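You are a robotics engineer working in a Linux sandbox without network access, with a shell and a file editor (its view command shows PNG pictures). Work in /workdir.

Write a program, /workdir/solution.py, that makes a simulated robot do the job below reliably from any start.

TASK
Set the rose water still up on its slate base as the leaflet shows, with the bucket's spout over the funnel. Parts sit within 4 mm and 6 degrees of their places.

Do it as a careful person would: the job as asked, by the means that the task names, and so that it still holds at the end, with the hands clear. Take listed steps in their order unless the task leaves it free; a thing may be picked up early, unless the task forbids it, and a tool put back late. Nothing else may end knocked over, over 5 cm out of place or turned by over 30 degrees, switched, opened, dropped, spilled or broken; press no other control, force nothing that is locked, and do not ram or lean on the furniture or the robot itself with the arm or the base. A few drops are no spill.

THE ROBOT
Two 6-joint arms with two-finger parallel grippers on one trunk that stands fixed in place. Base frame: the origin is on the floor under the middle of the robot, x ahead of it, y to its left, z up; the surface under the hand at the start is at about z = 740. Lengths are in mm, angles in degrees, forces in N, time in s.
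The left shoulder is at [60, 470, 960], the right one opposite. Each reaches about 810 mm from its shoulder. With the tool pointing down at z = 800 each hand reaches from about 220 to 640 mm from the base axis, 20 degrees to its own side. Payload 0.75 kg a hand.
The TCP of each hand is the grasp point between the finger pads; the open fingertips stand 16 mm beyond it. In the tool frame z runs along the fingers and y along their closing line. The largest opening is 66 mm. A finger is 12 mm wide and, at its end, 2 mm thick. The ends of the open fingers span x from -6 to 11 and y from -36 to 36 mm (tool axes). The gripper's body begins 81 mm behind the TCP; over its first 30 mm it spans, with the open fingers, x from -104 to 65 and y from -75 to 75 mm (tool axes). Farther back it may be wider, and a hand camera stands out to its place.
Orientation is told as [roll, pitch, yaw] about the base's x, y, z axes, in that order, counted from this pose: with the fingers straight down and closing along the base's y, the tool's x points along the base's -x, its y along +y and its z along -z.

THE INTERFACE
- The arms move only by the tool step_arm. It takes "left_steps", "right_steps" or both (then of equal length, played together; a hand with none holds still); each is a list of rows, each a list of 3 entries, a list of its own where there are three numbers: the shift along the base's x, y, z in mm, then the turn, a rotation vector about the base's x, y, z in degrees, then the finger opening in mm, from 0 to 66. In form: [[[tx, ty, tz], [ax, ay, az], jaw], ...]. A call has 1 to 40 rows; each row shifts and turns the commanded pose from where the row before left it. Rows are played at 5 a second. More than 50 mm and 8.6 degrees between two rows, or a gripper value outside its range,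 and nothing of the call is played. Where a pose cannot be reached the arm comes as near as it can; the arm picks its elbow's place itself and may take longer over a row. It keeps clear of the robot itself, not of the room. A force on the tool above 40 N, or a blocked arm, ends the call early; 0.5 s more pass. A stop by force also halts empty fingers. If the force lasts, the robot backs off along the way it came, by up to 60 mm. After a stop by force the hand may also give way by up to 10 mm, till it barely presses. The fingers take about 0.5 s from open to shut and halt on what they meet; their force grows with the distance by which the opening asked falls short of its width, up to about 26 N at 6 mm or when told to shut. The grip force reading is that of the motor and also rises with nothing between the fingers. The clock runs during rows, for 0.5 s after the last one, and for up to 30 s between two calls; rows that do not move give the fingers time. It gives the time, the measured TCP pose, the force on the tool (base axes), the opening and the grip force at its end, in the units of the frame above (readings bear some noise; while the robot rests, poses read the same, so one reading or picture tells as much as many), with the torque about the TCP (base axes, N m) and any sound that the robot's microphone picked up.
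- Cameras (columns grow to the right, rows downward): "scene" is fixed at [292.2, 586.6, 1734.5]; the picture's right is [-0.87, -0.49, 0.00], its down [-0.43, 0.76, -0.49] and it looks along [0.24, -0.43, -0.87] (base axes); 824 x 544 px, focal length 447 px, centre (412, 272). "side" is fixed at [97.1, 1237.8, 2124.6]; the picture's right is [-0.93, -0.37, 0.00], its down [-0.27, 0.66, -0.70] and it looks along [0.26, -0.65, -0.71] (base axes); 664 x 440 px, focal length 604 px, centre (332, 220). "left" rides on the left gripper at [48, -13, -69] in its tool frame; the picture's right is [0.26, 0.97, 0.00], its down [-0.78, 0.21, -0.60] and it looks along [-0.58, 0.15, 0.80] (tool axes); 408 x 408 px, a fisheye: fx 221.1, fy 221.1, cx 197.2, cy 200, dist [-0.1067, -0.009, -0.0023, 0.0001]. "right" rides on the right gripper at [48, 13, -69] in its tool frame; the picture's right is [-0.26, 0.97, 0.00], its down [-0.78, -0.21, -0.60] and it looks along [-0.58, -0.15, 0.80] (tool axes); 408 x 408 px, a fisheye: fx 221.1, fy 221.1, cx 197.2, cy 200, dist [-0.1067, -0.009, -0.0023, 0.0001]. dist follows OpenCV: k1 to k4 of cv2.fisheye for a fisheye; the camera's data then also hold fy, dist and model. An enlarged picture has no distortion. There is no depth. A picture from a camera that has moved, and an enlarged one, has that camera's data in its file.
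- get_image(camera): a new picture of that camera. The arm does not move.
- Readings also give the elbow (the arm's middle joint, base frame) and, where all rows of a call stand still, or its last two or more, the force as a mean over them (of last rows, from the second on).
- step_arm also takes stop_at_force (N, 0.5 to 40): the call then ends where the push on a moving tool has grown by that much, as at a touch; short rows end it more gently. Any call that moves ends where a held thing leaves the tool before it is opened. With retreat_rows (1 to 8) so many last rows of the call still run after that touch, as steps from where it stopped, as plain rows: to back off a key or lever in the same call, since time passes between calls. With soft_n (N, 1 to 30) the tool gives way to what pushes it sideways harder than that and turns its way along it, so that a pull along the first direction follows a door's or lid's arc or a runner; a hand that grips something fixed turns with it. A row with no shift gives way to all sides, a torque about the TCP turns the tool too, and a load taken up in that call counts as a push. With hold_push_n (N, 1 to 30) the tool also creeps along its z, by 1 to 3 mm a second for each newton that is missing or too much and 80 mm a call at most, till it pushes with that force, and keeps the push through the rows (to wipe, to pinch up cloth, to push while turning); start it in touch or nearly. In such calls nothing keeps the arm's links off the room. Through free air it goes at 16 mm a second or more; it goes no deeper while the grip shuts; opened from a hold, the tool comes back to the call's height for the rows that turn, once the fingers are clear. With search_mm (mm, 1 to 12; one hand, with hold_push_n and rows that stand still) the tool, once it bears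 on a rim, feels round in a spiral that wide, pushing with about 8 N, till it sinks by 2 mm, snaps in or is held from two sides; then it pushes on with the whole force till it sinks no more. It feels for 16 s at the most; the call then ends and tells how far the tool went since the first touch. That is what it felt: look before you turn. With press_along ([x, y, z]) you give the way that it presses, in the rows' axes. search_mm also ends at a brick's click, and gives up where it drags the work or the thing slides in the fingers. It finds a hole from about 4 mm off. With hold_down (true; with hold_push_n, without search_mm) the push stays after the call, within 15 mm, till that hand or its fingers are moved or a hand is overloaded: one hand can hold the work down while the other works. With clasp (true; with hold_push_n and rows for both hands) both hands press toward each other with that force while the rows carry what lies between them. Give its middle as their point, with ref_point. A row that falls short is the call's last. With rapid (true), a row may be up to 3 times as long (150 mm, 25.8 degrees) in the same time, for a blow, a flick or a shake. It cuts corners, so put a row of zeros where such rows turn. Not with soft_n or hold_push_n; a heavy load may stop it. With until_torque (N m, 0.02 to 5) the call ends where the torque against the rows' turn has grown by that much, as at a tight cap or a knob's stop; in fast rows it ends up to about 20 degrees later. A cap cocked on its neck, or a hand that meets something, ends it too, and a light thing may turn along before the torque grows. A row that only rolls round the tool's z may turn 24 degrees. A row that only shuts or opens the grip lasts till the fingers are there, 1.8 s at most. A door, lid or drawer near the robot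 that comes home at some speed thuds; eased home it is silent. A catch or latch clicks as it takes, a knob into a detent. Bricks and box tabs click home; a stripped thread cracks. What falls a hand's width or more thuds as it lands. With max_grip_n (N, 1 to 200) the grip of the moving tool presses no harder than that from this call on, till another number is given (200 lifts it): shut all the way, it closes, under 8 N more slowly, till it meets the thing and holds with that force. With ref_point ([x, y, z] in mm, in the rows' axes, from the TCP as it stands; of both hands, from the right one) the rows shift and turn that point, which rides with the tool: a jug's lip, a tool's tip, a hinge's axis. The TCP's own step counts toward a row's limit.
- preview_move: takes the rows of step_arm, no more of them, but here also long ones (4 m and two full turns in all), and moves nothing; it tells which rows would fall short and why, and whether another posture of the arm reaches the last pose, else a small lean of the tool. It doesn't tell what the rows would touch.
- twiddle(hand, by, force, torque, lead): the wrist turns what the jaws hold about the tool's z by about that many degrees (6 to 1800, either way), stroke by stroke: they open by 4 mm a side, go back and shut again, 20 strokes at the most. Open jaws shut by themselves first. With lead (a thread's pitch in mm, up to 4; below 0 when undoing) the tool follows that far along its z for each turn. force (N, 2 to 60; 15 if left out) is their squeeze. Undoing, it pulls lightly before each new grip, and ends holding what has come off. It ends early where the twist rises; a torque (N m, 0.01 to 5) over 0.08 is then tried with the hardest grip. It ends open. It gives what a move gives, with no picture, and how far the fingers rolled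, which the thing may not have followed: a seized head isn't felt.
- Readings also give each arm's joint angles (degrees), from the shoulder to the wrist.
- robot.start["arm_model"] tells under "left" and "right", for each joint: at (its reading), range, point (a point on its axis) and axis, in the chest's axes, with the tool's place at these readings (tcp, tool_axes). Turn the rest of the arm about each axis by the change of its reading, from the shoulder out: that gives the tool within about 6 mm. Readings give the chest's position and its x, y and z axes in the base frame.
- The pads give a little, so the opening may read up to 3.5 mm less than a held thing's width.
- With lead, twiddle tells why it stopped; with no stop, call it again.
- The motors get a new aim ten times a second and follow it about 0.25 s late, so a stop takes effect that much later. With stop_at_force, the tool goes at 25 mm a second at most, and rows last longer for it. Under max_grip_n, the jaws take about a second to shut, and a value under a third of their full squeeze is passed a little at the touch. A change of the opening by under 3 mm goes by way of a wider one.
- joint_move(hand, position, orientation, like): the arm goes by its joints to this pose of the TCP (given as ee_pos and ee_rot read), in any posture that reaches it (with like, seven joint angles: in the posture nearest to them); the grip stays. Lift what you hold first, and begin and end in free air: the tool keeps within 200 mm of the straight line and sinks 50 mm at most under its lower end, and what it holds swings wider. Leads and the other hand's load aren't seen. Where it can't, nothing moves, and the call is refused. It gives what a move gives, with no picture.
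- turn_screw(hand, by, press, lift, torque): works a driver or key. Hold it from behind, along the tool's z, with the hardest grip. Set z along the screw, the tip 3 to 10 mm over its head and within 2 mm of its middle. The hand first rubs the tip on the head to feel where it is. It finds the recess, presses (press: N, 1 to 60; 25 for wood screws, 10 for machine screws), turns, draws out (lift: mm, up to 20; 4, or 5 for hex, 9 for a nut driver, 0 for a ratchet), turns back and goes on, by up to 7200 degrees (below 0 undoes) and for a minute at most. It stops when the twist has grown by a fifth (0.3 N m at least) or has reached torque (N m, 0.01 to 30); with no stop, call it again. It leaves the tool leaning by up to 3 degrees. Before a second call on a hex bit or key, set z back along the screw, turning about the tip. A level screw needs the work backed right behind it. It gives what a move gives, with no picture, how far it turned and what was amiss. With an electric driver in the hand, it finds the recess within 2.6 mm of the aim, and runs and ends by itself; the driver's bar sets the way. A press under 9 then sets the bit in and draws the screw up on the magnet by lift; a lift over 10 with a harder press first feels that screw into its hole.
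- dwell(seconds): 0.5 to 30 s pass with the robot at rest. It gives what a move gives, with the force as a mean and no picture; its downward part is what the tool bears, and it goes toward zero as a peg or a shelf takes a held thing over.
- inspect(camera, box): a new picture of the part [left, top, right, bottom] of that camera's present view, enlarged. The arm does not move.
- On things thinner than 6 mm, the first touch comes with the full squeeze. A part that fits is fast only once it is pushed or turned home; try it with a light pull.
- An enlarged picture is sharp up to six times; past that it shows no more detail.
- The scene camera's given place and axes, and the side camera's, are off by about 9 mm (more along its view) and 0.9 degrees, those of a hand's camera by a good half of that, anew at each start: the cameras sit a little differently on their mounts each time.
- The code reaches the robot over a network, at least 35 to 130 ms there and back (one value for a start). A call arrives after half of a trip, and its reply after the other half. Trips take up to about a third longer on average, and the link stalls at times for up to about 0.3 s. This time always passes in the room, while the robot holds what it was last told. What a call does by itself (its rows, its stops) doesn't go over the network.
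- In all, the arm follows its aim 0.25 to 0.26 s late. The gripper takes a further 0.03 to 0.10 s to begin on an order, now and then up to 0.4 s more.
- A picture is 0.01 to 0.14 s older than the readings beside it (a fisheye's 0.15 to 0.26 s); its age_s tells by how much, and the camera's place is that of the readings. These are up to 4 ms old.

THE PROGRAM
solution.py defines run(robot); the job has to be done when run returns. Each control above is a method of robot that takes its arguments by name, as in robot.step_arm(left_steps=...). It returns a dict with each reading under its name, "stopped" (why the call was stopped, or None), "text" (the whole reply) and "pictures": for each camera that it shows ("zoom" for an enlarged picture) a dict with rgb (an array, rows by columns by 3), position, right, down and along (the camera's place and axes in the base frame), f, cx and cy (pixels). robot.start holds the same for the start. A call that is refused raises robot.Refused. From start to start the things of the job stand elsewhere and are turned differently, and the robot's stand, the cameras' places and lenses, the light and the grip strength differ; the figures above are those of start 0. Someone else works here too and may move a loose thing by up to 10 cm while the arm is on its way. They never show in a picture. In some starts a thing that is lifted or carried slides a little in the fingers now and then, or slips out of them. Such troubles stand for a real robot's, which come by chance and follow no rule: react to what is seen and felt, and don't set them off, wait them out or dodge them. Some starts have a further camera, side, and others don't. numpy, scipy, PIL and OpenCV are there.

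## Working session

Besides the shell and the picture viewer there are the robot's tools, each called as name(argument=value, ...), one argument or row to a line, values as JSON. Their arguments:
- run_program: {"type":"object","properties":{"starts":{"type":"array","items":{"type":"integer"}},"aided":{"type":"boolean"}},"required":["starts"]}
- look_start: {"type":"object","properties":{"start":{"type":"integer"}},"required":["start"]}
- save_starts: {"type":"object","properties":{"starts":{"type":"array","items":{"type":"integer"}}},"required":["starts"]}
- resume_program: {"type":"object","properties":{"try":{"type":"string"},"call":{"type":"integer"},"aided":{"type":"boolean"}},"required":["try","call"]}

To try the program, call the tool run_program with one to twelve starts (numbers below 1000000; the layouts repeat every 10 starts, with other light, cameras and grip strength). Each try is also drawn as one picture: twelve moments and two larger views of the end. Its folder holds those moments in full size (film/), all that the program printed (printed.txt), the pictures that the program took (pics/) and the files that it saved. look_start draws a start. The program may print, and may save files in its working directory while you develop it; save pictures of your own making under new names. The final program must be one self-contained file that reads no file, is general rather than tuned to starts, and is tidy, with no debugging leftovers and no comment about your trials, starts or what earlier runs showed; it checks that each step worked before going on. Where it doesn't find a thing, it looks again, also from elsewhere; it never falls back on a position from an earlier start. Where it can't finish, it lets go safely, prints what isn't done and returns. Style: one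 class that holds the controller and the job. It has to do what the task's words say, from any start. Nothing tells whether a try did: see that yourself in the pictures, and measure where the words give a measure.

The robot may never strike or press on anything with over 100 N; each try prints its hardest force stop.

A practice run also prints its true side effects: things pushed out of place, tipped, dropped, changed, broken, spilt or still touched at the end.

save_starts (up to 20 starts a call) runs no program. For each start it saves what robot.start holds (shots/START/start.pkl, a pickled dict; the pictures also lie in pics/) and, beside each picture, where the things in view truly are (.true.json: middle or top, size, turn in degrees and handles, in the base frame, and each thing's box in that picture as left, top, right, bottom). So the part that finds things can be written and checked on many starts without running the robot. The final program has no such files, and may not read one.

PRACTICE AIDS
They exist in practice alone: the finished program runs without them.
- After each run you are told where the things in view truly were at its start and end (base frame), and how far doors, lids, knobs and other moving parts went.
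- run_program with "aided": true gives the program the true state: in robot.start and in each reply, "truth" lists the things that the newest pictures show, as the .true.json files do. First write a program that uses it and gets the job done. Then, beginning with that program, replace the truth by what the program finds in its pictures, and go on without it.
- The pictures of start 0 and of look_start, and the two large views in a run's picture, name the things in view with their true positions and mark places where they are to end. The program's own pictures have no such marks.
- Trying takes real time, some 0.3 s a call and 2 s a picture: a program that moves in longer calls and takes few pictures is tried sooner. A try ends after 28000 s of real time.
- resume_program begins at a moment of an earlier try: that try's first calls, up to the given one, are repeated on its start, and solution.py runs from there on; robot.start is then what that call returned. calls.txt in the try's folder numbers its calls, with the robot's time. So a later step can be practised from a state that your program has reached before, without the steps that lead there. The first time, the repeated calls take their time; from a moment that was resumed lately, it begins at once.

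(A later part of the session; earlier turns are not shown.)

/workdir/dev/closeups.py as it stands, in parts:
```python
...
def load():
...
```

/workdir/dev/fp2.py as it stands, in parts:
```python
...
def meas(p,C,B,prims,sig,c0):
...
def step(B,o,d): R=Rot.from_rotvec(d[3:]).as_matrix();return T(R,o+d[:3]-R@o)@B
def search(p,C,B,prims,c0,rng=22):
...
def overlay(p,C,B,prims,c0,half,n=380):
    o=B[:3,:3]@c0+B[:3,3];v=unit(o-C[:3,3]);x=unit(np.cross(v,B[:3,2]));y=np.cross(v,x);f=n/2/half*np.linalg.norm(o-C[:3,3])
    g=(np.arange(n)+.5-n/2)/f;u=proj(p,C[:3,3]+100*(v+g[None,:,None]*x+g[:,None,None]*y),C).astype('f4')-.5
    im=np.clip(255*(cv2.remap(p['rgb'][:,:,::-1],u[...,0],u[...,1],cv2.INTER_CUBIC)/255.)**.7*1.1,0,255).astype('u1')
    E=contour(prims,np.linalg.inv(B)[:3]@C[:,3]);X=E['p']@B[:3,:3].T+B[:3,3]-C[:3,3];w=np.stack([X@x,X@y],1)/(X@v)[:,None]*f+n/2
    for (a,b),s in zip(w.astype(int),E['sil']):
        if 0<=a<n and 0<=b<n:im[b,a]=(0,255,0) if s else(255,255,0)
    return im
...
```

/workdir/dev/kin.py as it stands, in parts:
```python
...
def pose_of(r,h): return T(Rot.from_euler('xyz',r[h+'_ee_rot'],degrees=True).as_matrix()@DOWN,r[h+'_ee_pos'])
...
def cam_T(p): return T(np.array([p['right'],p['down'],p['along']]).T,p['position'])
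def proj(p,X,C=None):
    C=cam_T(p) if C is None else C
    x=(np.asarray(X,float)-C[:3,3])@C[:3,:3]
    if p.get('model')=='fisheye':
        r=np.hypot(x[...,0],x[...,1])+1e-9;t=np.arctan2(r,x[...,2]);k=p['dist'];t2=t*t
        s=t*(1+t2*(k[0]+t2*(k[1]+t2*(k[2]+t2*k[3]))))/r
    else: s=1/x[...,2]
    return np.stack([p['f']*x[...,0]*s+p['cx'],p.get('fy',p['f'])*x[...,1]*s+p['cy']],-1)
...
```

View /workdir/view/a.png

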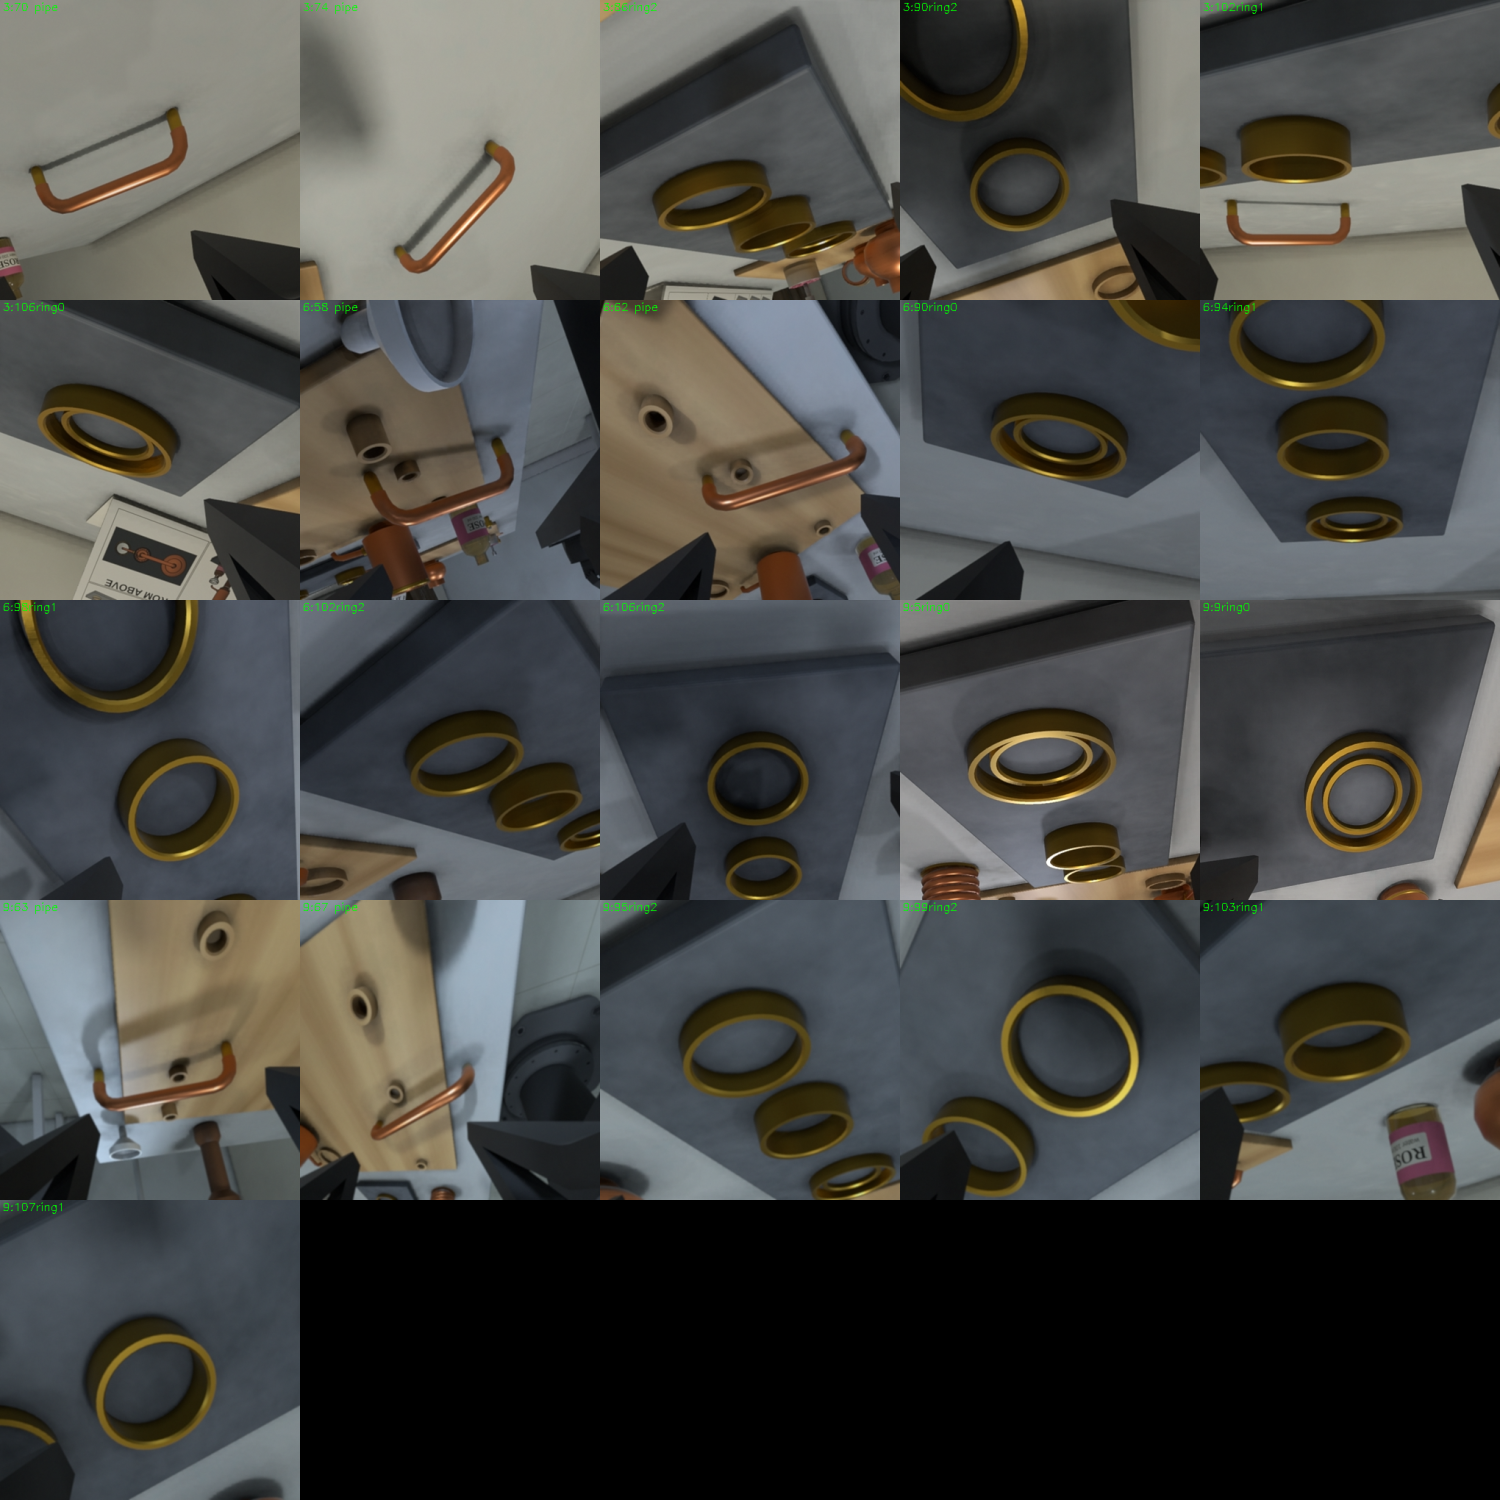

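View /workdir/view/b.png

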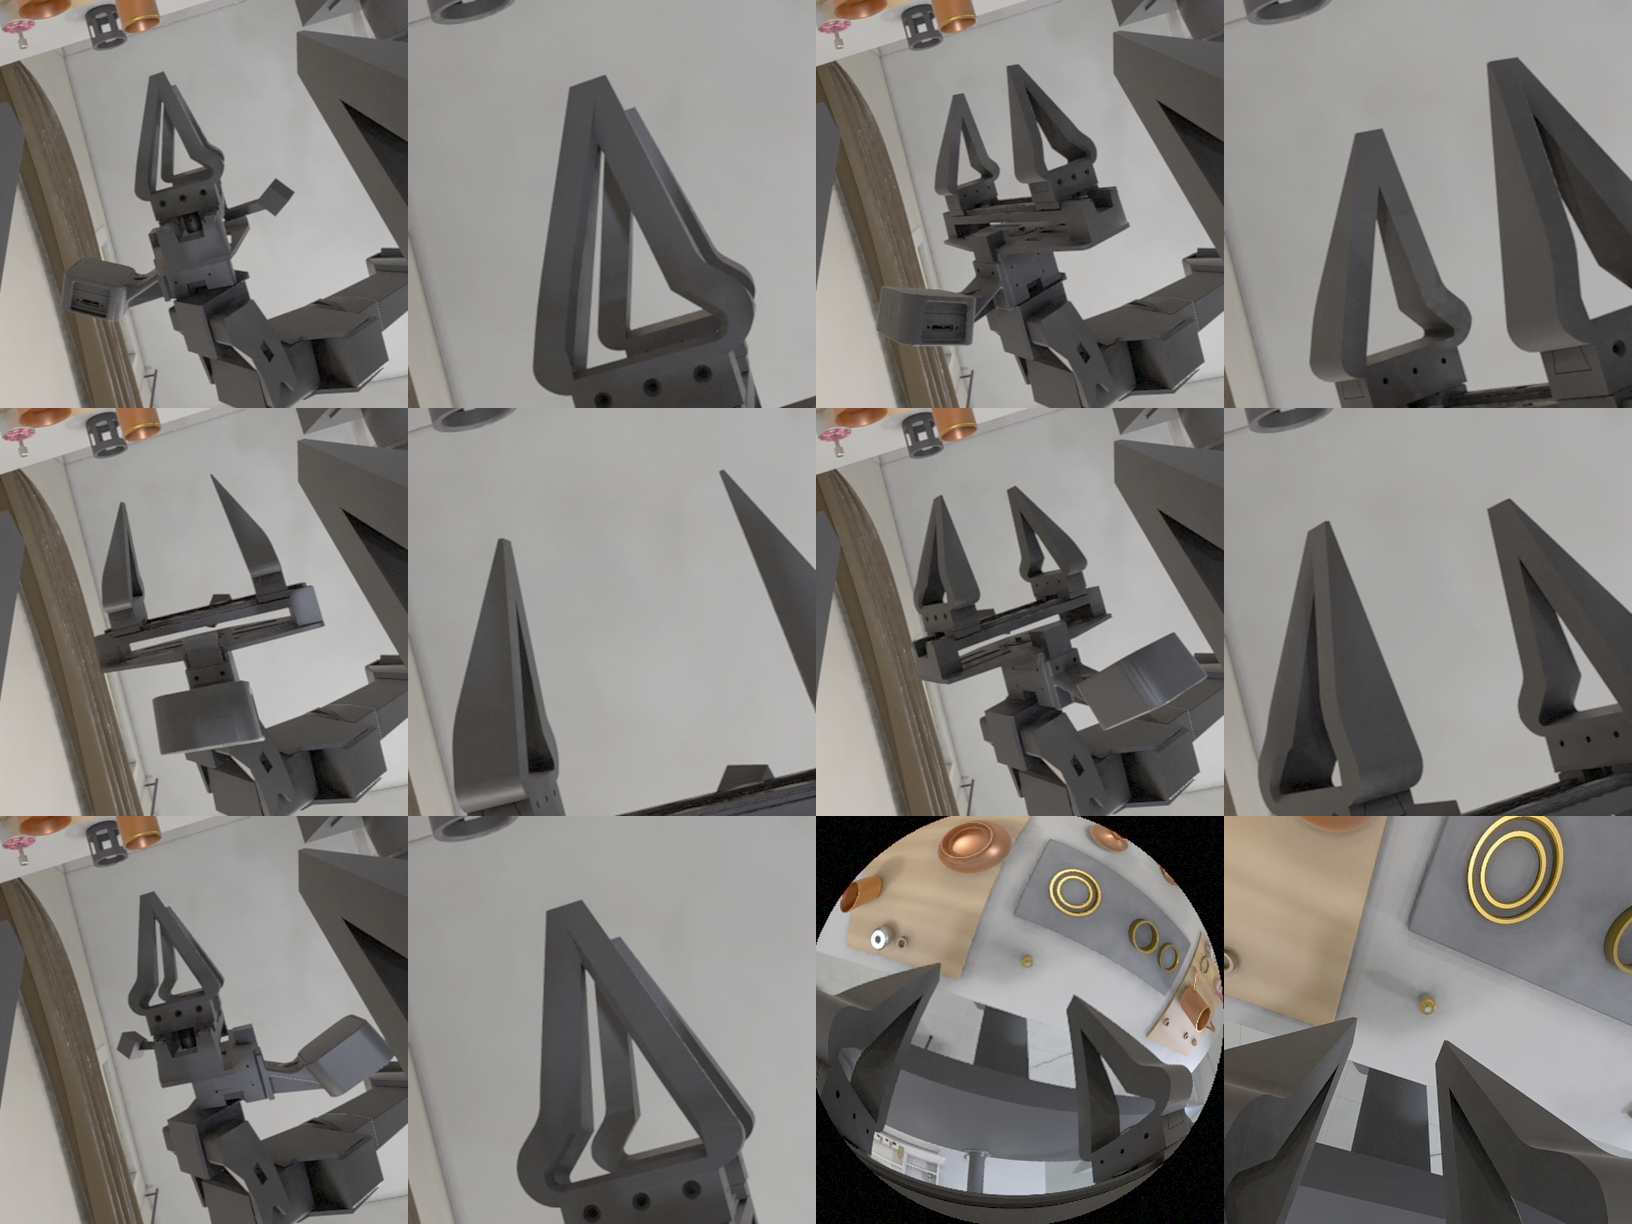

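```bash
mkdir -p /workdir/src; cd /workdir; export OMP_NUM_THREADS=1
cat > src/a_geometry.py <<'E'
import cv2
import numpy as np
from scipy.spatial import ConvexHull
from scipy.spatial.transform import Rotation

DEG = np.pi / 180
EX, EY, EZ = np.eye(3)


# ---------------------------------------------------------------- rigid motion

def norm(v):
    return np.sqrt(np.sum(np.square(v), axis=-1))


def unit(v):
    return v / (norm(v)[..., None] + 1e-12)


def skew(v):
    return np.array([[0, -v[2], v[1]], [v[2], 0, -v[0]], [-v[1], v[0], 0.0]])


def turn(vector):
    """Rotation matrix of a rotation vector."""
    return cv2.Rodrigues(np.asarray(vector, float))[0]


def turn_vector(matrix):
    return Rotation.from_matrix(matrix).as_rotvec()


def angle_between(a, b):
    return np.arctan2(norm(np.cross(a, b)), np.sum(a * b, axis=-1))


def swing(a, b):
    """The smallest rotation that takes direction a to direction b."""
    return turn(unit(np.cross(a, b)) * angle_between(a, b))


def frame(rotation=None, position=(0, 0, 0)):
    pose = np.eye(4)
    if rotation is not None:
        pose[:3, :3] = rotation
    pose[:3, 3] = position
    return pose


def shift(vector):
    return frame(None, vector)


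def inverse(pose):
    return frame(pose[:3, :3].T, -pose[:3, 3] @ pose[:3, :3])


def apply(pose, points):
    return points @ pose[:3, :3].T + pose[:3, 3]


def nudge(pose, twist, pivot):
    """The pose turned by twist[3:] about the pivot and shifted by twist[:3]."""
    rotation = turn(twist[3:])
    return frame(rotation, pivot + twist[:3] - rotation @ pivot) @ pose


def lever(arm):
    """Carries a twist over to a pivot that lies `arm` away from its own."""
    matrix = np.eye(6)
    matrix[:3, 3:] = -skew(arm)
    return matrix


def circle(count):
    angles = np.arange(count) * 2 * np.pi / count
    return np.cos(angles), np.sin(angles)


# ---------------------------------------------------------------------- solids
# A solid has `grid`, its surface as rows of closed loops, and a signed distance.

class Lathe:
    """An outline of (radius, height) points turned about an upright axis."""

    def __init__(self, outline, colour=None, at=(0, 0, 0)):
        self.colour, self.at = colour, np.array(at, float)
        corners = np.array(outline, float)
        rows = corners if corners[0, 0] == 0 else np.vstack([corners, corners[:2]])
        cos, sin = circle(60 if corners[:, 0].max() > 10 else 24)
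        radius, height = rows[:, :1], rows[:, 1:]
        self.grid = np.stack([radius * cos, radius * sin, height + 0 * cos], -1) + self.at
        self.low = corners[:, 1].min() - 8
        cells = np.stack(np.meshgrid(np.arange(0, corners[:, 0].max() + 8, .25),
                                     np.arange(self.low, corners[:, 1].max() + 8, .25), indexing="ij"), -1)
        distance, inside = np.full(cells.shape[:2], 1e3), np.zeros(cells.shape[:2], bool)
        for a, b in zip(corners, np.roll(corners, -1, 0)):
            if a[0] or b[0]:
                share = np.clip((cells - a) @ (b - a) / ((b - a) @ (b - a)), 0, 1)
                distance = np.minimum(distance, norm(cells - a - share[..., None] * (b - a)))
            if a[1] != b[1]:
                crossing = a[0] + (cells[..., 1] - a[1]) * (b[0] - a[0]) / (b[1] - a[1])
                inside ^= ((a[1] > cells[..., 1]) != (b[1] > cells[..., 1])) & (cells[..., 0] < crossing)
        self.table = np.where(inside, -distance, distance)

    def distance(self, points):
        r = np.hypot(points[..., 0] - self.at[0], points[..., 1] - self.at[1]) * 4
        z = (points[..., 2] - self.at[2] - self.low) * 4
        i = np.minimum(r, self.table.shape[0] - 1)
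        j = np.minimum(np.maximum(z, 0), self.table.shape[1] - 1)
        return self.table[(i + .5).astype(int), (j + .5).astype(int)] + np.hypot(r - i, z - j) / 4


class Tube:
    """A round tube along a path of (x, z) points in the plane y = 0."""

    def __init__(self, path, radius, colour=None):
        self.colour, self.radius = colour, radius
        self.path = np.insert(np.array(path, float), 1, 0, axis=1)
        legs = unit(np.diff(self.path, axis=0))
        across = np.cross(EY, unit(np.vstack([legs[:1], legs]) + np.vstack([legs, legs[-1:]])))
        cos, sin = circle(24)
        loops = self.path[:, None] + radius * (cos[:, None] * across[:, None] + sin[:, None] * EY)
        self.grid = np.concatenate([0 * loops[:1] + self.path[0], loops, 0 * loops[:1] + self.path[-1]])

    def distance(self, points):
        legs, offset = np.diff(self.path, axis=0), points[..., None, :] - self.path[:-1]
        share = np.clip(np.sum(offset * legs, -1) / np.sum(legs * legs, -1), 0, 1)
        return norm(offset - share[..., None] * legs).min(-1) - self.radius


class Block:
    """A convex solid through loops of as many corners each."""

    def __init__(self, loops, colour=None):
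        self.colour, loops = colour, np.array(loops, float)
        if np.cross(loops[0, 1] - loops[0, 0], loops[0, 2] - loops[0, 1]) @ (loops[-1, 0] - loops[0, 0]) < 0:
            loops = loops[:, ::-1]
        caps = 0 * loops + loops.mean(1, keepdims=True)
        self.grid = np.concatenate([caps[:1], loops, caps[-1:]])
        self.planes = np.unique(ConvexHull(loops.reshape(-1, 3)).equations.round(5), axis=0)

    def distance(self, points):
        return (points @ self.planes[:, :3].T + self.planes[:, 3]).max(-1)


def box(xs, ys, zs, colour=None, pose=np.eye(4)):
    loops = [[(xs[i], ys[j], z) for i, j in ((0, 0), (1, 0), (1, 1), (0, 1))] for z in zs]
    return Block(apply(pose, np.array(loops, float)), colour)


def grid_edges(grid):
    """Both ends of each edge of a surface grid, and the normals of its two faces."""
    beside = np.roll(grid, -1, 1)
    normal = unit(np.cross(beside[1:] - grid[:-1], grid[1:] - beside[:-1]))
    pairs = ((grid[:-1], grid[1:-1]), (grid[1:], beside[1:-1]), (normal, normal[:-1]),
             (np.roll(normal, 1, 1), normal[1:]))
    return [np.concatenate([along.reshape(-1, 3), around.reshape(-1, 3)]) for along, around in pairs]


class Shape:
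    """A rigid union of solids, with short pieces of all its edges."""

    def __init__(self, solids, step=1.5):
        self.solids = solids
        edges = [grid_edges(solid.grid) for solid in solids]
        start, end, face_a, face_b = (np.concatenate(column) for column in zip(*edges))
        length, bend = norm(end - start), np.sum(face_a * face_b, 1)
        count = np.ceil(length / step).astype(int) * (bend < .9999)
        self.edge = edge = np.repeat(np.arange(len(count)), count)
        self.share = (np.arange(len(edge)) - np.repeat(np.cumsum(count) - count, count) + .5) / count[edge]
        self.point = start[edge] + self.share[:, None] * (end - start)[edge]
        self.tangent, self.length = unit(end - start)[edge], length[edge] / count[edge]
        self.face_a, self.face_b, self.sharp = face_a[edge], face_b[edge], bend[edge] < np.cos(28 * DEG)
        self.solid = np.repeat(np.arange(len(solids)), [len(e[0]) for e in edges])[edge]
        self.centre = (start.min(0) + start.max(0)) / 2
        self.radius = norm(start - self.centre).max()

    def distance(self, points):
        return np.min([solid.distance(points) for solid in self.solids], axis=0)

    def hides(self, points, eye, margin):
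        """Which of the lines from the points to the eye come nearer to the shape than the margin."""
        ray, offset = unit(eye - points), self.centre - points
        middle = np.sum(offset * ray, 1)
        half = np.sqrt(np.maximum((self.radius + 2) ** 2 - np.sum(offset ** 2, 1) + middle ** 2, 0))
        gone, last = np.maximum(middle - half, .8), np.minimum(middle + half, norm(eye - points) - 15)
        hidden, live = np.zeros(len(points), bool), np.flatnonzero(gone < last)
        while len(live):
            gap = self.distance(points[live] + gone[live, None] * ray[live])
            hidden[live] = gap < margin
            gone[live] += np.maximum(.9 * gap, 1.2)
            live = live[(gap >= margin) & (gone[live] < last[live])]
        return hidden

    def contour(self, eye):
        """The edge pieces that show from the eye, and which of them lie on an outline."""
        sight = eye - self.point
        a, b = np.sum(sight * self.face_a, 1), np.sum(sight * self.face_b, 1)
        outline = a * b < 0
        index = np.flatnonzero(outline | (self.sharp & (a > 0) & (b > 0)))
        index = index[~self.hides(self.point[index], eye, -.3)]
        return index, outline[index]
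E
cat > dev/fitshape.py <<'E'
import sys;sys.path.insert(0,'/workdir/dev');sys.path.insert(0,'/workdir/src')
from a_geometry import *
import kin,fitprof as fp,pickle
from kin import proj,cam_T
def contour(sh,c):
    i,s=sh.contour(c);return dict(p=sh.point[i],t=sh.tangent[i],sil=s,len=sh.length[i],i=i)
fp.contour=contour
def pts(sh,sh2,i):
    e=[grid_edges(s.grid) for s in sh2];a=np.concatenate([x[0] for x in e]);b=np.concatenate([x[1] for x in e]);k=sh.edge[i]
    return a[k]+sh.share[i,None]*(b-a)[k]
def draw(p,C,B,sh,gamma=.7,up=1):
    im=np.clip(255*(p['rgb'][:,:,::-1]/255.)**gamma*1.1,0,255).astype('u1');im=cv2.resize(im,None,fx=up,fy=up,interpolation=cv2.INTER_CUBIC)
    E=contour(sh,inverse(B)[:3]@C[:,3]);X=apply(B,E['p']);u=proj(p,X,C)*up
    for (a,b),s,z in zip(u.astype(int),E['sil'],(X-C[:3,3])@C[:3,2]):
        if z>0 and 0<=a<im.shape[1] and 0<=b<im.shape[0]:im[b,a]=(0,255,0) if s else(255,255,0)
    return im
def sheet(ims,w,name='a',size=None):
    if size: ims=[cv2.resize(i,(size,size),interpolation=cv2.INTER_AREA) if i.shape[:2]!=(size,size) else i for i in ims]
    ims=list(ims)
    while len(ims)%w:ims.append(ims[0]*0)
    cv2.imwrite(f'/workdir/view/{name}.png',np.vstack([np.hstack(ims[i:i+w]) for i in range(0,len(ims),w)]))
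def optimise(make,x,views,sigs,lam=.3,qmin=.3,rot=3000,prior=None):
    """views: [key,pic,C,B,(arg)]"""
    x=dict(x);x0=dict(x);keys=list(x)
    for sig in sigs:
        m=len(keys);H=np.eye(m)*lam;g=lam*np.array([x0[k]-x[k] for k in keys]);q=[];cache={}
        for v in views:
            k,p,C,B=v[:4];arg=tuple(v[4:5])
            if arg not in cache: cache[arg]=Shape(make(x,*arg)),[make({**x,n:x[n]+.01},*arg) for n in keys]
            sh,alt=cache[arg]
            for it in range(3):
                E,X,n,r,w,J,o,sc=fp.meas(p,C,B,sh,sig,sh.centre)
                Pi=np.diag([.01]*3+[rot]*3);gp=np.zeros(6)
                if prior: Pi,gp=prior(v,B,o)
                Hi=np.linalg.inv((J.T*w)@J+Pi);gg=(J.T*w)@r+gp
                if it<2:B=fp.step(B,o,Hi@gg)
            v[3]=B;u=proj(p,X,C);ins=(u>2).all(1)&(u<np.array(p['rgb'].shape[1::-1])-2).all(1)
            q.append(w.sum()/(np.sum(np.where(E['sil'],1,.4)*E['len']*ins)+1e-9))
            if q[-1]<qmin:continue
            K=np.stack([fp.jac(p,C,X,n,(pts(sh,a,E['i'])-E['p'])@B[:3,:3].T*100)/sc for a in alt],1);Z=(K.T*w)@J
            H+=(K.T*w)@K-Z@Hi@Z.T;g+=(K.T*w)@r-Z@Hi@gg
        d=np.linalg.solve(H,g)*1.3
        for k,a in zip(keys,d):x[k]+=a
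    print({k:round(float(v),2) for k,v in x.items()});print(' '.join('%s=%.2f'%(v[0],a) for v,a in zip(views,q)))
    return x,q
E
cat > dev/f_slate.py <<'E'
from fitshape import *
import closeups,json,glob
V=closeups.load()
def ring(x,a,b,h,c):return Lathe([(a,19),(b,19),(b,h),(a+c,h),(a,h-c)],at=(x,0,0))
def rect(a,b,z):return [(-a,-b,z),(a,-b,z),(a,b,z),(-a,b,z)]
def make(x):
    c=x['c']
    return [Block([rect(150,65,0),rect(150,65,20-c),rect(150-c,65-c,20)]),ring(x['x0'],x['a0'],x['b0'],x['h0'],x['ch']),ring(x['x0'],x['a1'],x['b1'],x['h1'],x['ch']),ring(x['x2'],x['a2'],x['b2'],34,x['ch']),ring(x['x3'],x['a3'],x['b3'],x['h3'],x['ch'])]
x=dict(c=1.5,x0=-90,a0=30.3,b0=34,h0=29,a1=20,b1=23.5,h1=26,x2=32,a2=22.5,b2=26,x3=102,a3=23,b3=27,h3=29,ch=1.)
sh=Shape(make(x));views=[]
for k,(p,t,n,s) in V.items():
    if 'ring' not in n:continue
    sl=[t for f in glob.glob(f'/workdir/shots/{s}/pics/*.true.json') for t in json.load(open(f))['things'] if 'slate' in t['name']][0]
    B=frame(turn(EZ*sl['yaw']*DEG),sl['centre'][:2]+[740]);C=cam_T(p)
    i=int(n[-1]);part=Shape([sh.solids[j] for j in ([1,2],[3],[4])[i]])
    B=fp.search(p,C,B,part,part.centre);B=fp.fit(p,C,B,part,part.centre,(1.5,1,1,.7));B=fp.fit(p,C,B,sh,part.centre,(3,3,2,2,2,1.5));views.append([k,p,C,B])
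x,q=optimise(make,x,views,[2,1.5,1.5,1,1,.7,.5,.5,.4,.3,.3,.3],qmin=.25)
sh=Shape(make(x));o=np.argsort(q)[::-1]
sheet([draw(*views[i][1:],sh) for i in o if views[i][1]['rgb'].shape[0]==408][:8:1],4)
E
cd dev; time python3 f_slate.py
```

```text
{'c': 0.0, 'x0': -92.07, 'a0': 30.71, 'b0': 31.45, 'h0': 28.82, 'a1': 20.68, 'b1': 21.48, 'h1': 25.67, 'x2': 27.98, 'a2': 22.59, 'b2': 25.28, 'x3': 100.33, 'a3': 23.22, 'b3': 26.55, 'h3': 29.03, 'ch': 0.07}
3:86=0.53 3:90=0.79 3:102=0.72 3:106=0.72 3:123=0.72 3:124=0.74 3:125=0.70 6:90=0.77 6:94=0.69 6:98=0.64 6:102=0.63 6:106=0.66 6:123=0.72 6:124=0.71 6:125=0.68 9:5=0.69 9:9=0.61 9:95=0.56 9:99=0.66 9:103=0.67 9:107=0.54 9:124=0.29 9:125=0.20 9:126=0.12
real	2m46.256s
user	2m23.607s
sys	0m5.580s
```

View /workdir/view/a.png

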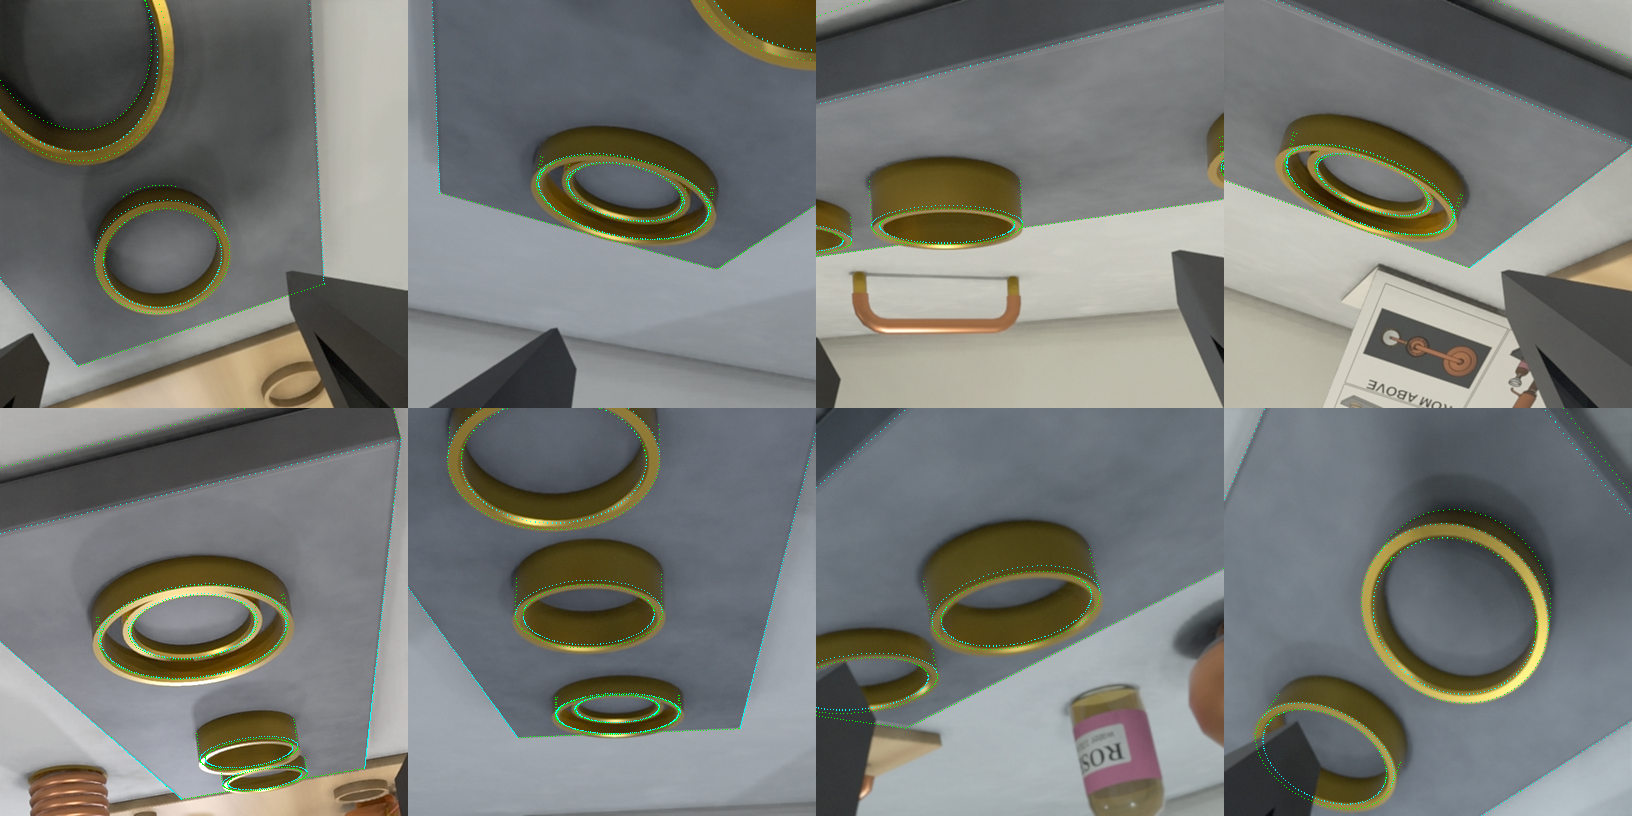

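```bash
cd /workdir; export OMP_NUM_THREADS=1 OPENBLAS_NUM_THREADS=1
python3 - <<'E'
s=open('src/a_geometry.py').read()
s=s.replace("import cv2\n","from functools import cached_property\n\nimport cv2\n",1)
s=s.replace("""        corners = np.array(outline, float)
""","""        self.corners = corners = np.array(outline, float)
""")
s=s.replace("""        self.low = corners[:, 1].min() - 8
""","""        self.low = corners[:, 1].min() - 8

    @cached_property
    def table(self):
        corners = self.corners
""")
s=s.replace("self.table = np.where(inside, -distance, distance)","return np.where(inside, -distance, distance)")
open('src/a_geometry.py','w').write(s)
s=open('dev/f_slate.py').read()
s=s.replace("(a,19),(b,19)","(a,20),(b,20)").replace("c=x['c']","c=x['c']")
s=s.replace("x=dict(c=1.5,x0=-90,a0=30.3,b0=34,h0=29,a1=20,b1=23.5,h1=26,x2=32,a2=22.5,b2=26,x3=102,a3=23,b3=27,h3=29,ch=1.)","x=dict(c=2,x0=-92,a0=30.6,b0=34.6,h0=29,a1=20.6,b1=24.4,h1=26,x2=28,a2=22.6,b2=26.6,x3=100,a3=23.4,b3=27.2,h3=29,ch=1.)")
s=s.replace("(3,3,2,2,2,1.5)","(3,2,1.5,1,.7)").replace("[2,1.5,1.5,1,1,.7,.5,.5,.4,.3,.3,.3]","[.6,.5,.4,.3,.3,.25,.25]").replace("if 'ring' not in n:continue","if 'ring' not in n or k in('9:124','9:125','9:126'):continue")
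s=s.replace("[:8:1],4)","[:4],4,'s')")
open('dev/f_slate.py','w').write(s)
E
cat > dev/f_pipe.py <<'E'
from fitshape import *
import closeups,json,glob
V=closeups.load()
def arch(x):
    R=x['R'];a=np.linspace(0,np.pi/2,7);h=x['h']
    half=[(60,x['z0'])]+[(60-R+R*np.cos(t),h-R+R*np.sin(t)) for t in a]
    return half+[(-u,v) for u,v in half[::-1]]
def pipe(x):
    return [Tube(arch(x),x['r'])]+[Lathe([(0,0),(x['r0'],0),(x['r1'],x['c']),(x['r1'],x['z0']),(0,x['z0'])],at=(s*60,0,0)) for s in(1,-1)]
def bucket(x):
    R=x['R'];a=np.linspace(np.pi/2,0,6);h=x['h']
    return [Lathe([(0,0),(x['f0'],0),(x['f'],2),(x['f'],x['zf']),(x['b'],x['zf']),(x['b'],x['z1']),(x['bb'],x['z1']+.5),(x['bb'],x['z2']-.5),(x['b'],x['z2']),(x['b'],83),(x['i'],83),(x['i'],x['fl']),(0,x['fl'])]),
      Tube([(29,x['h0'])]+[(x['x']-R+R*np.cos(t),h-R+R*np.sin(t)) for t in a]+[(x['x'],x['z0'])],x['r'])]
ims=[]
for name,make,x in(('pipe',pipe,dict(R=16,h=41,z0=14,r=6,r0=3.6,r1=4.8,c=2)),('bucket',bucket,dict(f0=16.3,f=17.6,zf=9,b=29.1,z1=78.5,z2=82,bb=29.7,i=27.3,fl=12,h0=24,h=24,x=72,R=8,z0=12,r=3.5))):
    sh=Shape(make(x));views=[]
    for k,(p,t,n,s) in V.items():
        if name not in n:continue
        C=cam_T(p);best=None
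        for tl in ((0,) if not t['tilt'] else (-t['tilt'],t['tilt'])):
            R=turn(EZ*t['yaw']*DEG)@turn(EY*tl*DEG);B=frame(R,np.array(t['centre'])-R@sh.centre)
            B=fp.search(p,C,B,sh,sh.centre);B=fp.fit(p,C,B,sh,sh.centre,(2,2,1.5,1.5,1,1,.7));w=fp.meas(p,C,B,sh,.7,sh.centre)[4].sum()
            if best is None or w>best[0]:best=(w,B)
        views.append([k,p,C,best[1]])
    x,q=optimise(make,x,views,[1.5,1.5,1,1,.7,.5,.4,.3,.3],qmin=.4,lam=.1)
    sh=Shape(make(x));o=np.argsort(q)[::-1]
    ims+=[fp.overlay(*views[i][1:],sh,sh.centre,sh.radius*.95,408) for i in o[:4]]
sheet(ims,4,'p')
E
cd dev; (time python3 f_slate.py) > /tmp/o1 2>&1 & cd /workdir/dev; time python3 f_pipe.py; wait; cat /tmp/o1; python3 -c "
import cv2,numpy as np
cv2.imwrite('/workdir/view/a.png',np.vstack([cv2.imread('/workdir/view/s.png'),cv2.imread('/workdir/view/p.png')]))"
```

```text
{'R': 18.37, 'h': 39.25, 'z0': 15.13, 'r': 5.45, 'r0': 2.91, 'r1': 4.2, 'c': 1.78}
3:70=0.56 3:74=0.85 3:122=0.85 6:58=0.82 6:62=0.85 6:122=0.75 9:63=0.83 9:67=0.64 9:123=0.80 0:135=0.61
{'f0': 16.22, 'f': 17.36, 'zf': 10.92, 'b': 28.67, 'z1': 78.5, 'z2': 82.69, 'bb': 29.03, 'i': 28.19, 'fl': 13.83, 'h0': 24.46, 'h': 22.48, 'x': 70.0, 'R': 8.32, 'z0': 12.15, 'r': 2.87}
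3:46=0.54 3:50=0.57 3:120=0.66 6:74=0.57 6:78=0.55 6:120=0.65 9:71=0.66 9:75=0.60 9:121=0.49 0:133=0.70
{'c': 1.13, 'x0': -91.2, 'a0': 30.43, 'b0': 34.22, 'h0': 28.96, 'a1': 20.27, 'b1': 23.92, 'h1': 24.73, 'x2': 29.19, 'a2': 22.6, 'b2': 25.95, 'x3': 101.12, 'a3': 22.74, 'b3': 26.3, 'h3': 29.61, 'ch': 0.89}
3:86=0.56 3:90=0.79 3:102=0.65 3:106=0.66 3:123=0.69 3:124=0.82 3:125=0.80 6:90=0.72 6:94=0.63 6:98=0.63 6:102=0.62 6:106=0.65 6:123=0.66 6:124=0.68 6:125=0.63 9:5=0.63 9:9=0.63 9:95=0.57 9:99=0.51 9:103=0.64 9:107=0.65

real	1m16.160s
user	1m6.845s
sys	0m1.234s
real	0m59.779s
user	0m48.578s
sys	0m1.435s
```

View /workdir/view/a.png

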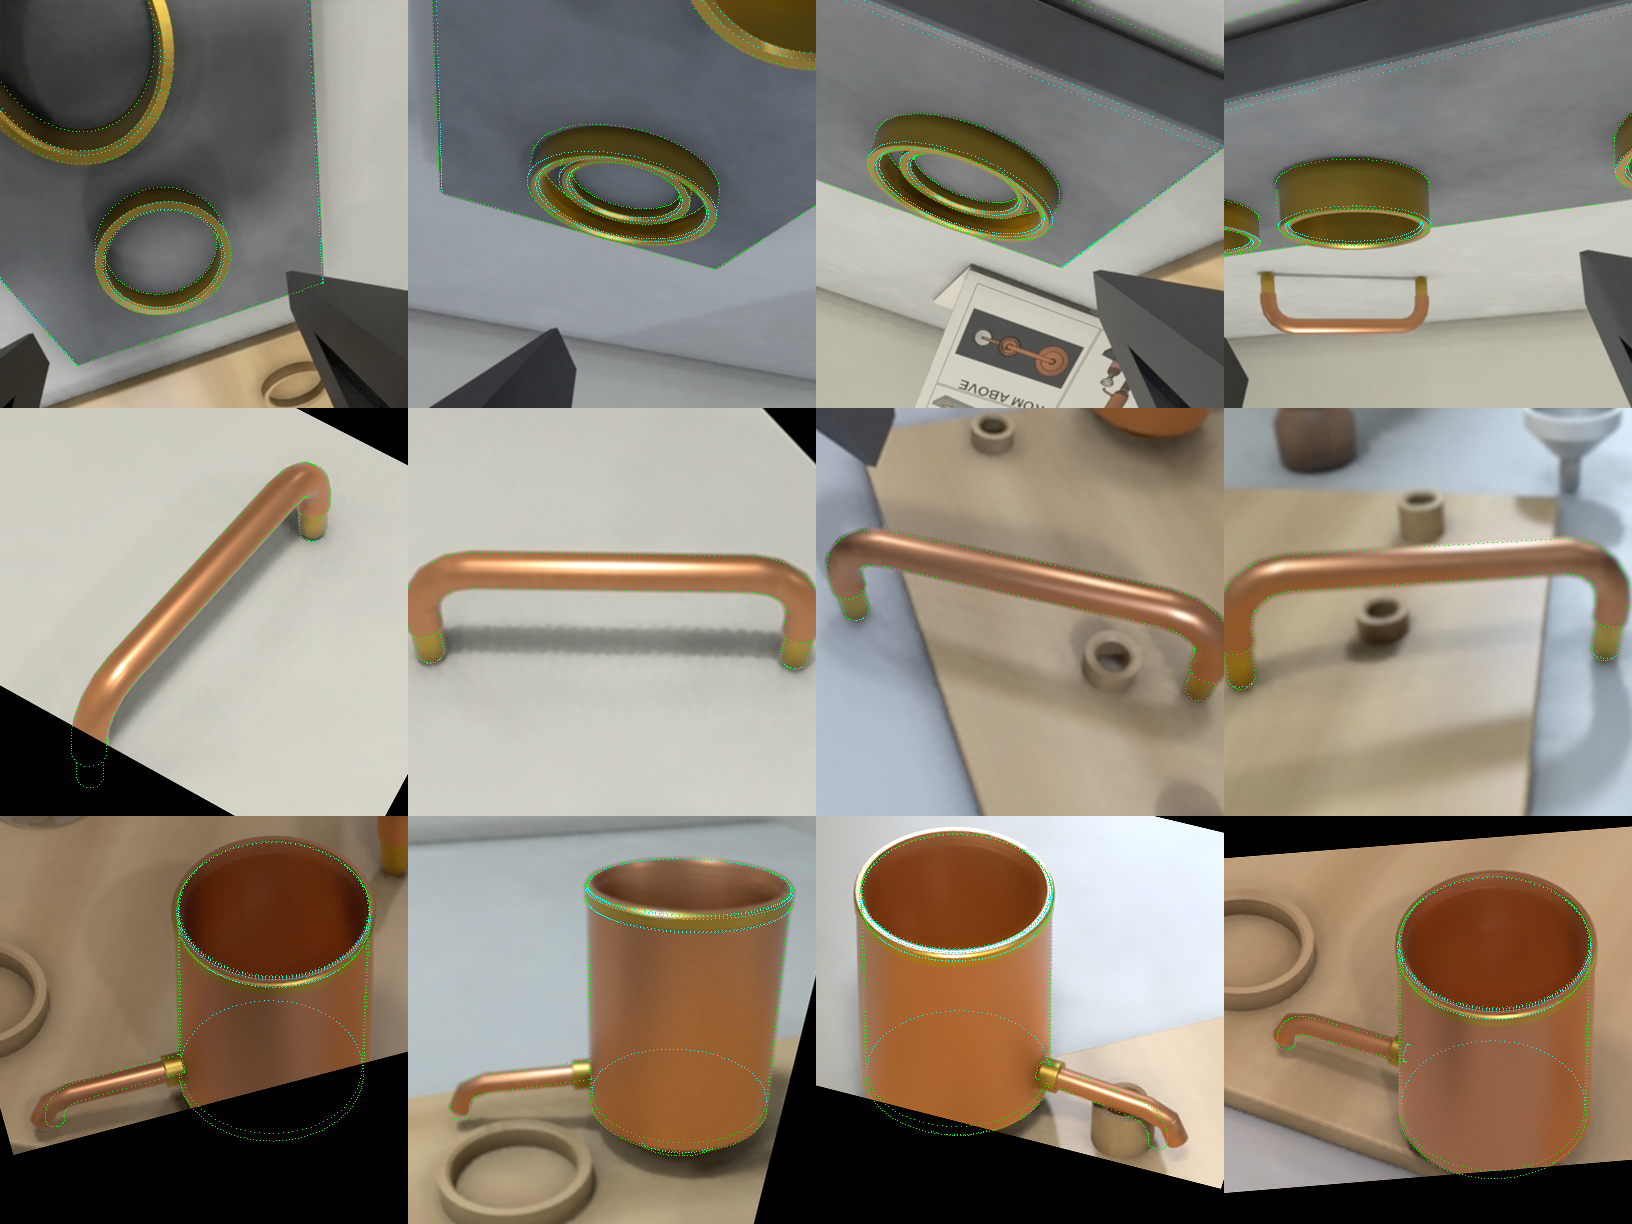

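```bash
cd /workdir/dev; export OMP_NUM_THREADS=1 OPENBLAS_NUM_THREADS=1
cat > f_bucket.py <<'E'
from fitshape import *
import closeups,json,glob
V=closeups.load()
def make(x):
    return [Lathe([(0,0),(16,0),(17.5,2),(17.5,x['zf']),(29,x['zf']),(29,x['z1']),(29.6,x['z1']+.8),(29.6,82),(29,83),(27.1,83),(27.1,12),(0,12)]),
      Tube([(35,x['h0']),(x['x1'],x['h1']),(x['x2'],x['h2']),(x['x3'],x['h3'])],x['r']),Tube([(29,x['h0']+.3),(x['xc'],x['h0'])],x['rc'])]
x=dict(zf=10,z1=78.5,h0=24.5,x1=63,h1=23,x2=69.5,h2=20,x3=71.5,h3=12.5,r=3,xc=35,rc=4)
sh=Shape(make(x));views=[]
for k,(p,t,n,s) in V.items():
    if 'bucket' not in n:continue
    C=cam_T(p);best=None
    R=turn(EZ*t['yaw']*DEG);B0=frame(R,np.array(t['centre'])-R@sh.centre);B0=fp.search(p,C,B0,sh,sh.centre);B0=fp.fit(p,C,B0,sh,sh.centre,(1.5,1,.7))
    for yw in (-6,-3,0,3,6):
        B=fp.fit(p,C,B0@frame(turn(EZ*yw*DEG)),sh,sh.centre,(1,.7,.5));w=fp.meas(p,C,B,sh,.5,sh.centre)[4].sum()
        if best is None or w>best[0]:best=(w,B)
    views.append([k,p,C,best[1]])
x,q=optimise(make,x,views,[.8,.7,.5,.4,.3,.3],qmin=.4,lam=.1)
sh=Shape(make(x));o=np.argsort(q)[::-1]
sheet([fp.overlay(*views[i][1:],sh,sh.centre,sh.radius*.95,408) for i in o[:4]],4,'p')
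E
cat > f_finger.py <<'E'
from fitshape import *
from kin import pose_of
L=pickle.load(open('/workdir/runs/006_start10/log.pkl','rb'))
G=[l for l in L if l['kind']=='pic' and l['tag']=='grip']
def make(x,w):
    out=[]
    for s in(1,-1):
        g=w/2+x['g']
        lo=[(x['xa'],g,16),(x['xb'],g,16),(x['xb'],g+x['t0'],16),(x['xa'],g+x['t0'],16)]
        g+=x['g1']
        hi=[(x['xc'],g,-40),(x['xd'],g,-40),(x['xd'],g+x['t1'],-40),(x['xc'],g+x['t1'],-40)]
        out.append(Block(np.array([lo,hi])*[1,s,1]))
    return out
x=dict(g=0,g1=0,xa=-3,xb=8,xc=-17,xd=22,t0=2,t1=16)
if __name__=='__main__':
    views=[];ims=[]
    for i,l in enumerate(G):
        if i%3!=1:continue
        w=l['rep']['left_grip_width'];sh=Shape(make(x,w));p=l['pic'];C=cam_T(p);B=pose_of(l['rep'],'left')
        B=fp.search(p,C,B,sh,sh.centre,30);views.append([str(i),p,C,B,w]);ims.append(draw(p,C,B,sh,.55))
    print([v[4] for v in views])
    sheet(ims,4,'s')
E
python3 f_bucket.py & python3 f_finger.py; wait;python3 -c "
import cv2,numpy as np
cv2.imwrite('/workdir/view/a.png',np.vstack([cv2.imread('/workdir/view/s.png'),cv2.imread('/workdir/view/p.png')]))"
```

```text
[66.1, 19.9, 65.6, 65.6, 20.3, 66.1, 66.1, 20.3]
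{'zf': 11.01, 'z1': 78.09, 'h0': 23.23, 'x1': 61.98, 'h1': 23.0, 'x2': 67.88, 'h2': 20.15, 'x3': 71.13, 'h3': 12.36, 'r': 3.01, 'xc': 34.11, 'rc': 4.21}
3:46=0.62 3:50=0.62 3:120=0.79 6:74=0.74 6:78=0.68 6:120=0.80 9:71=0.68 9:75=0.67 9:121=0.58 0:133=0.80
```

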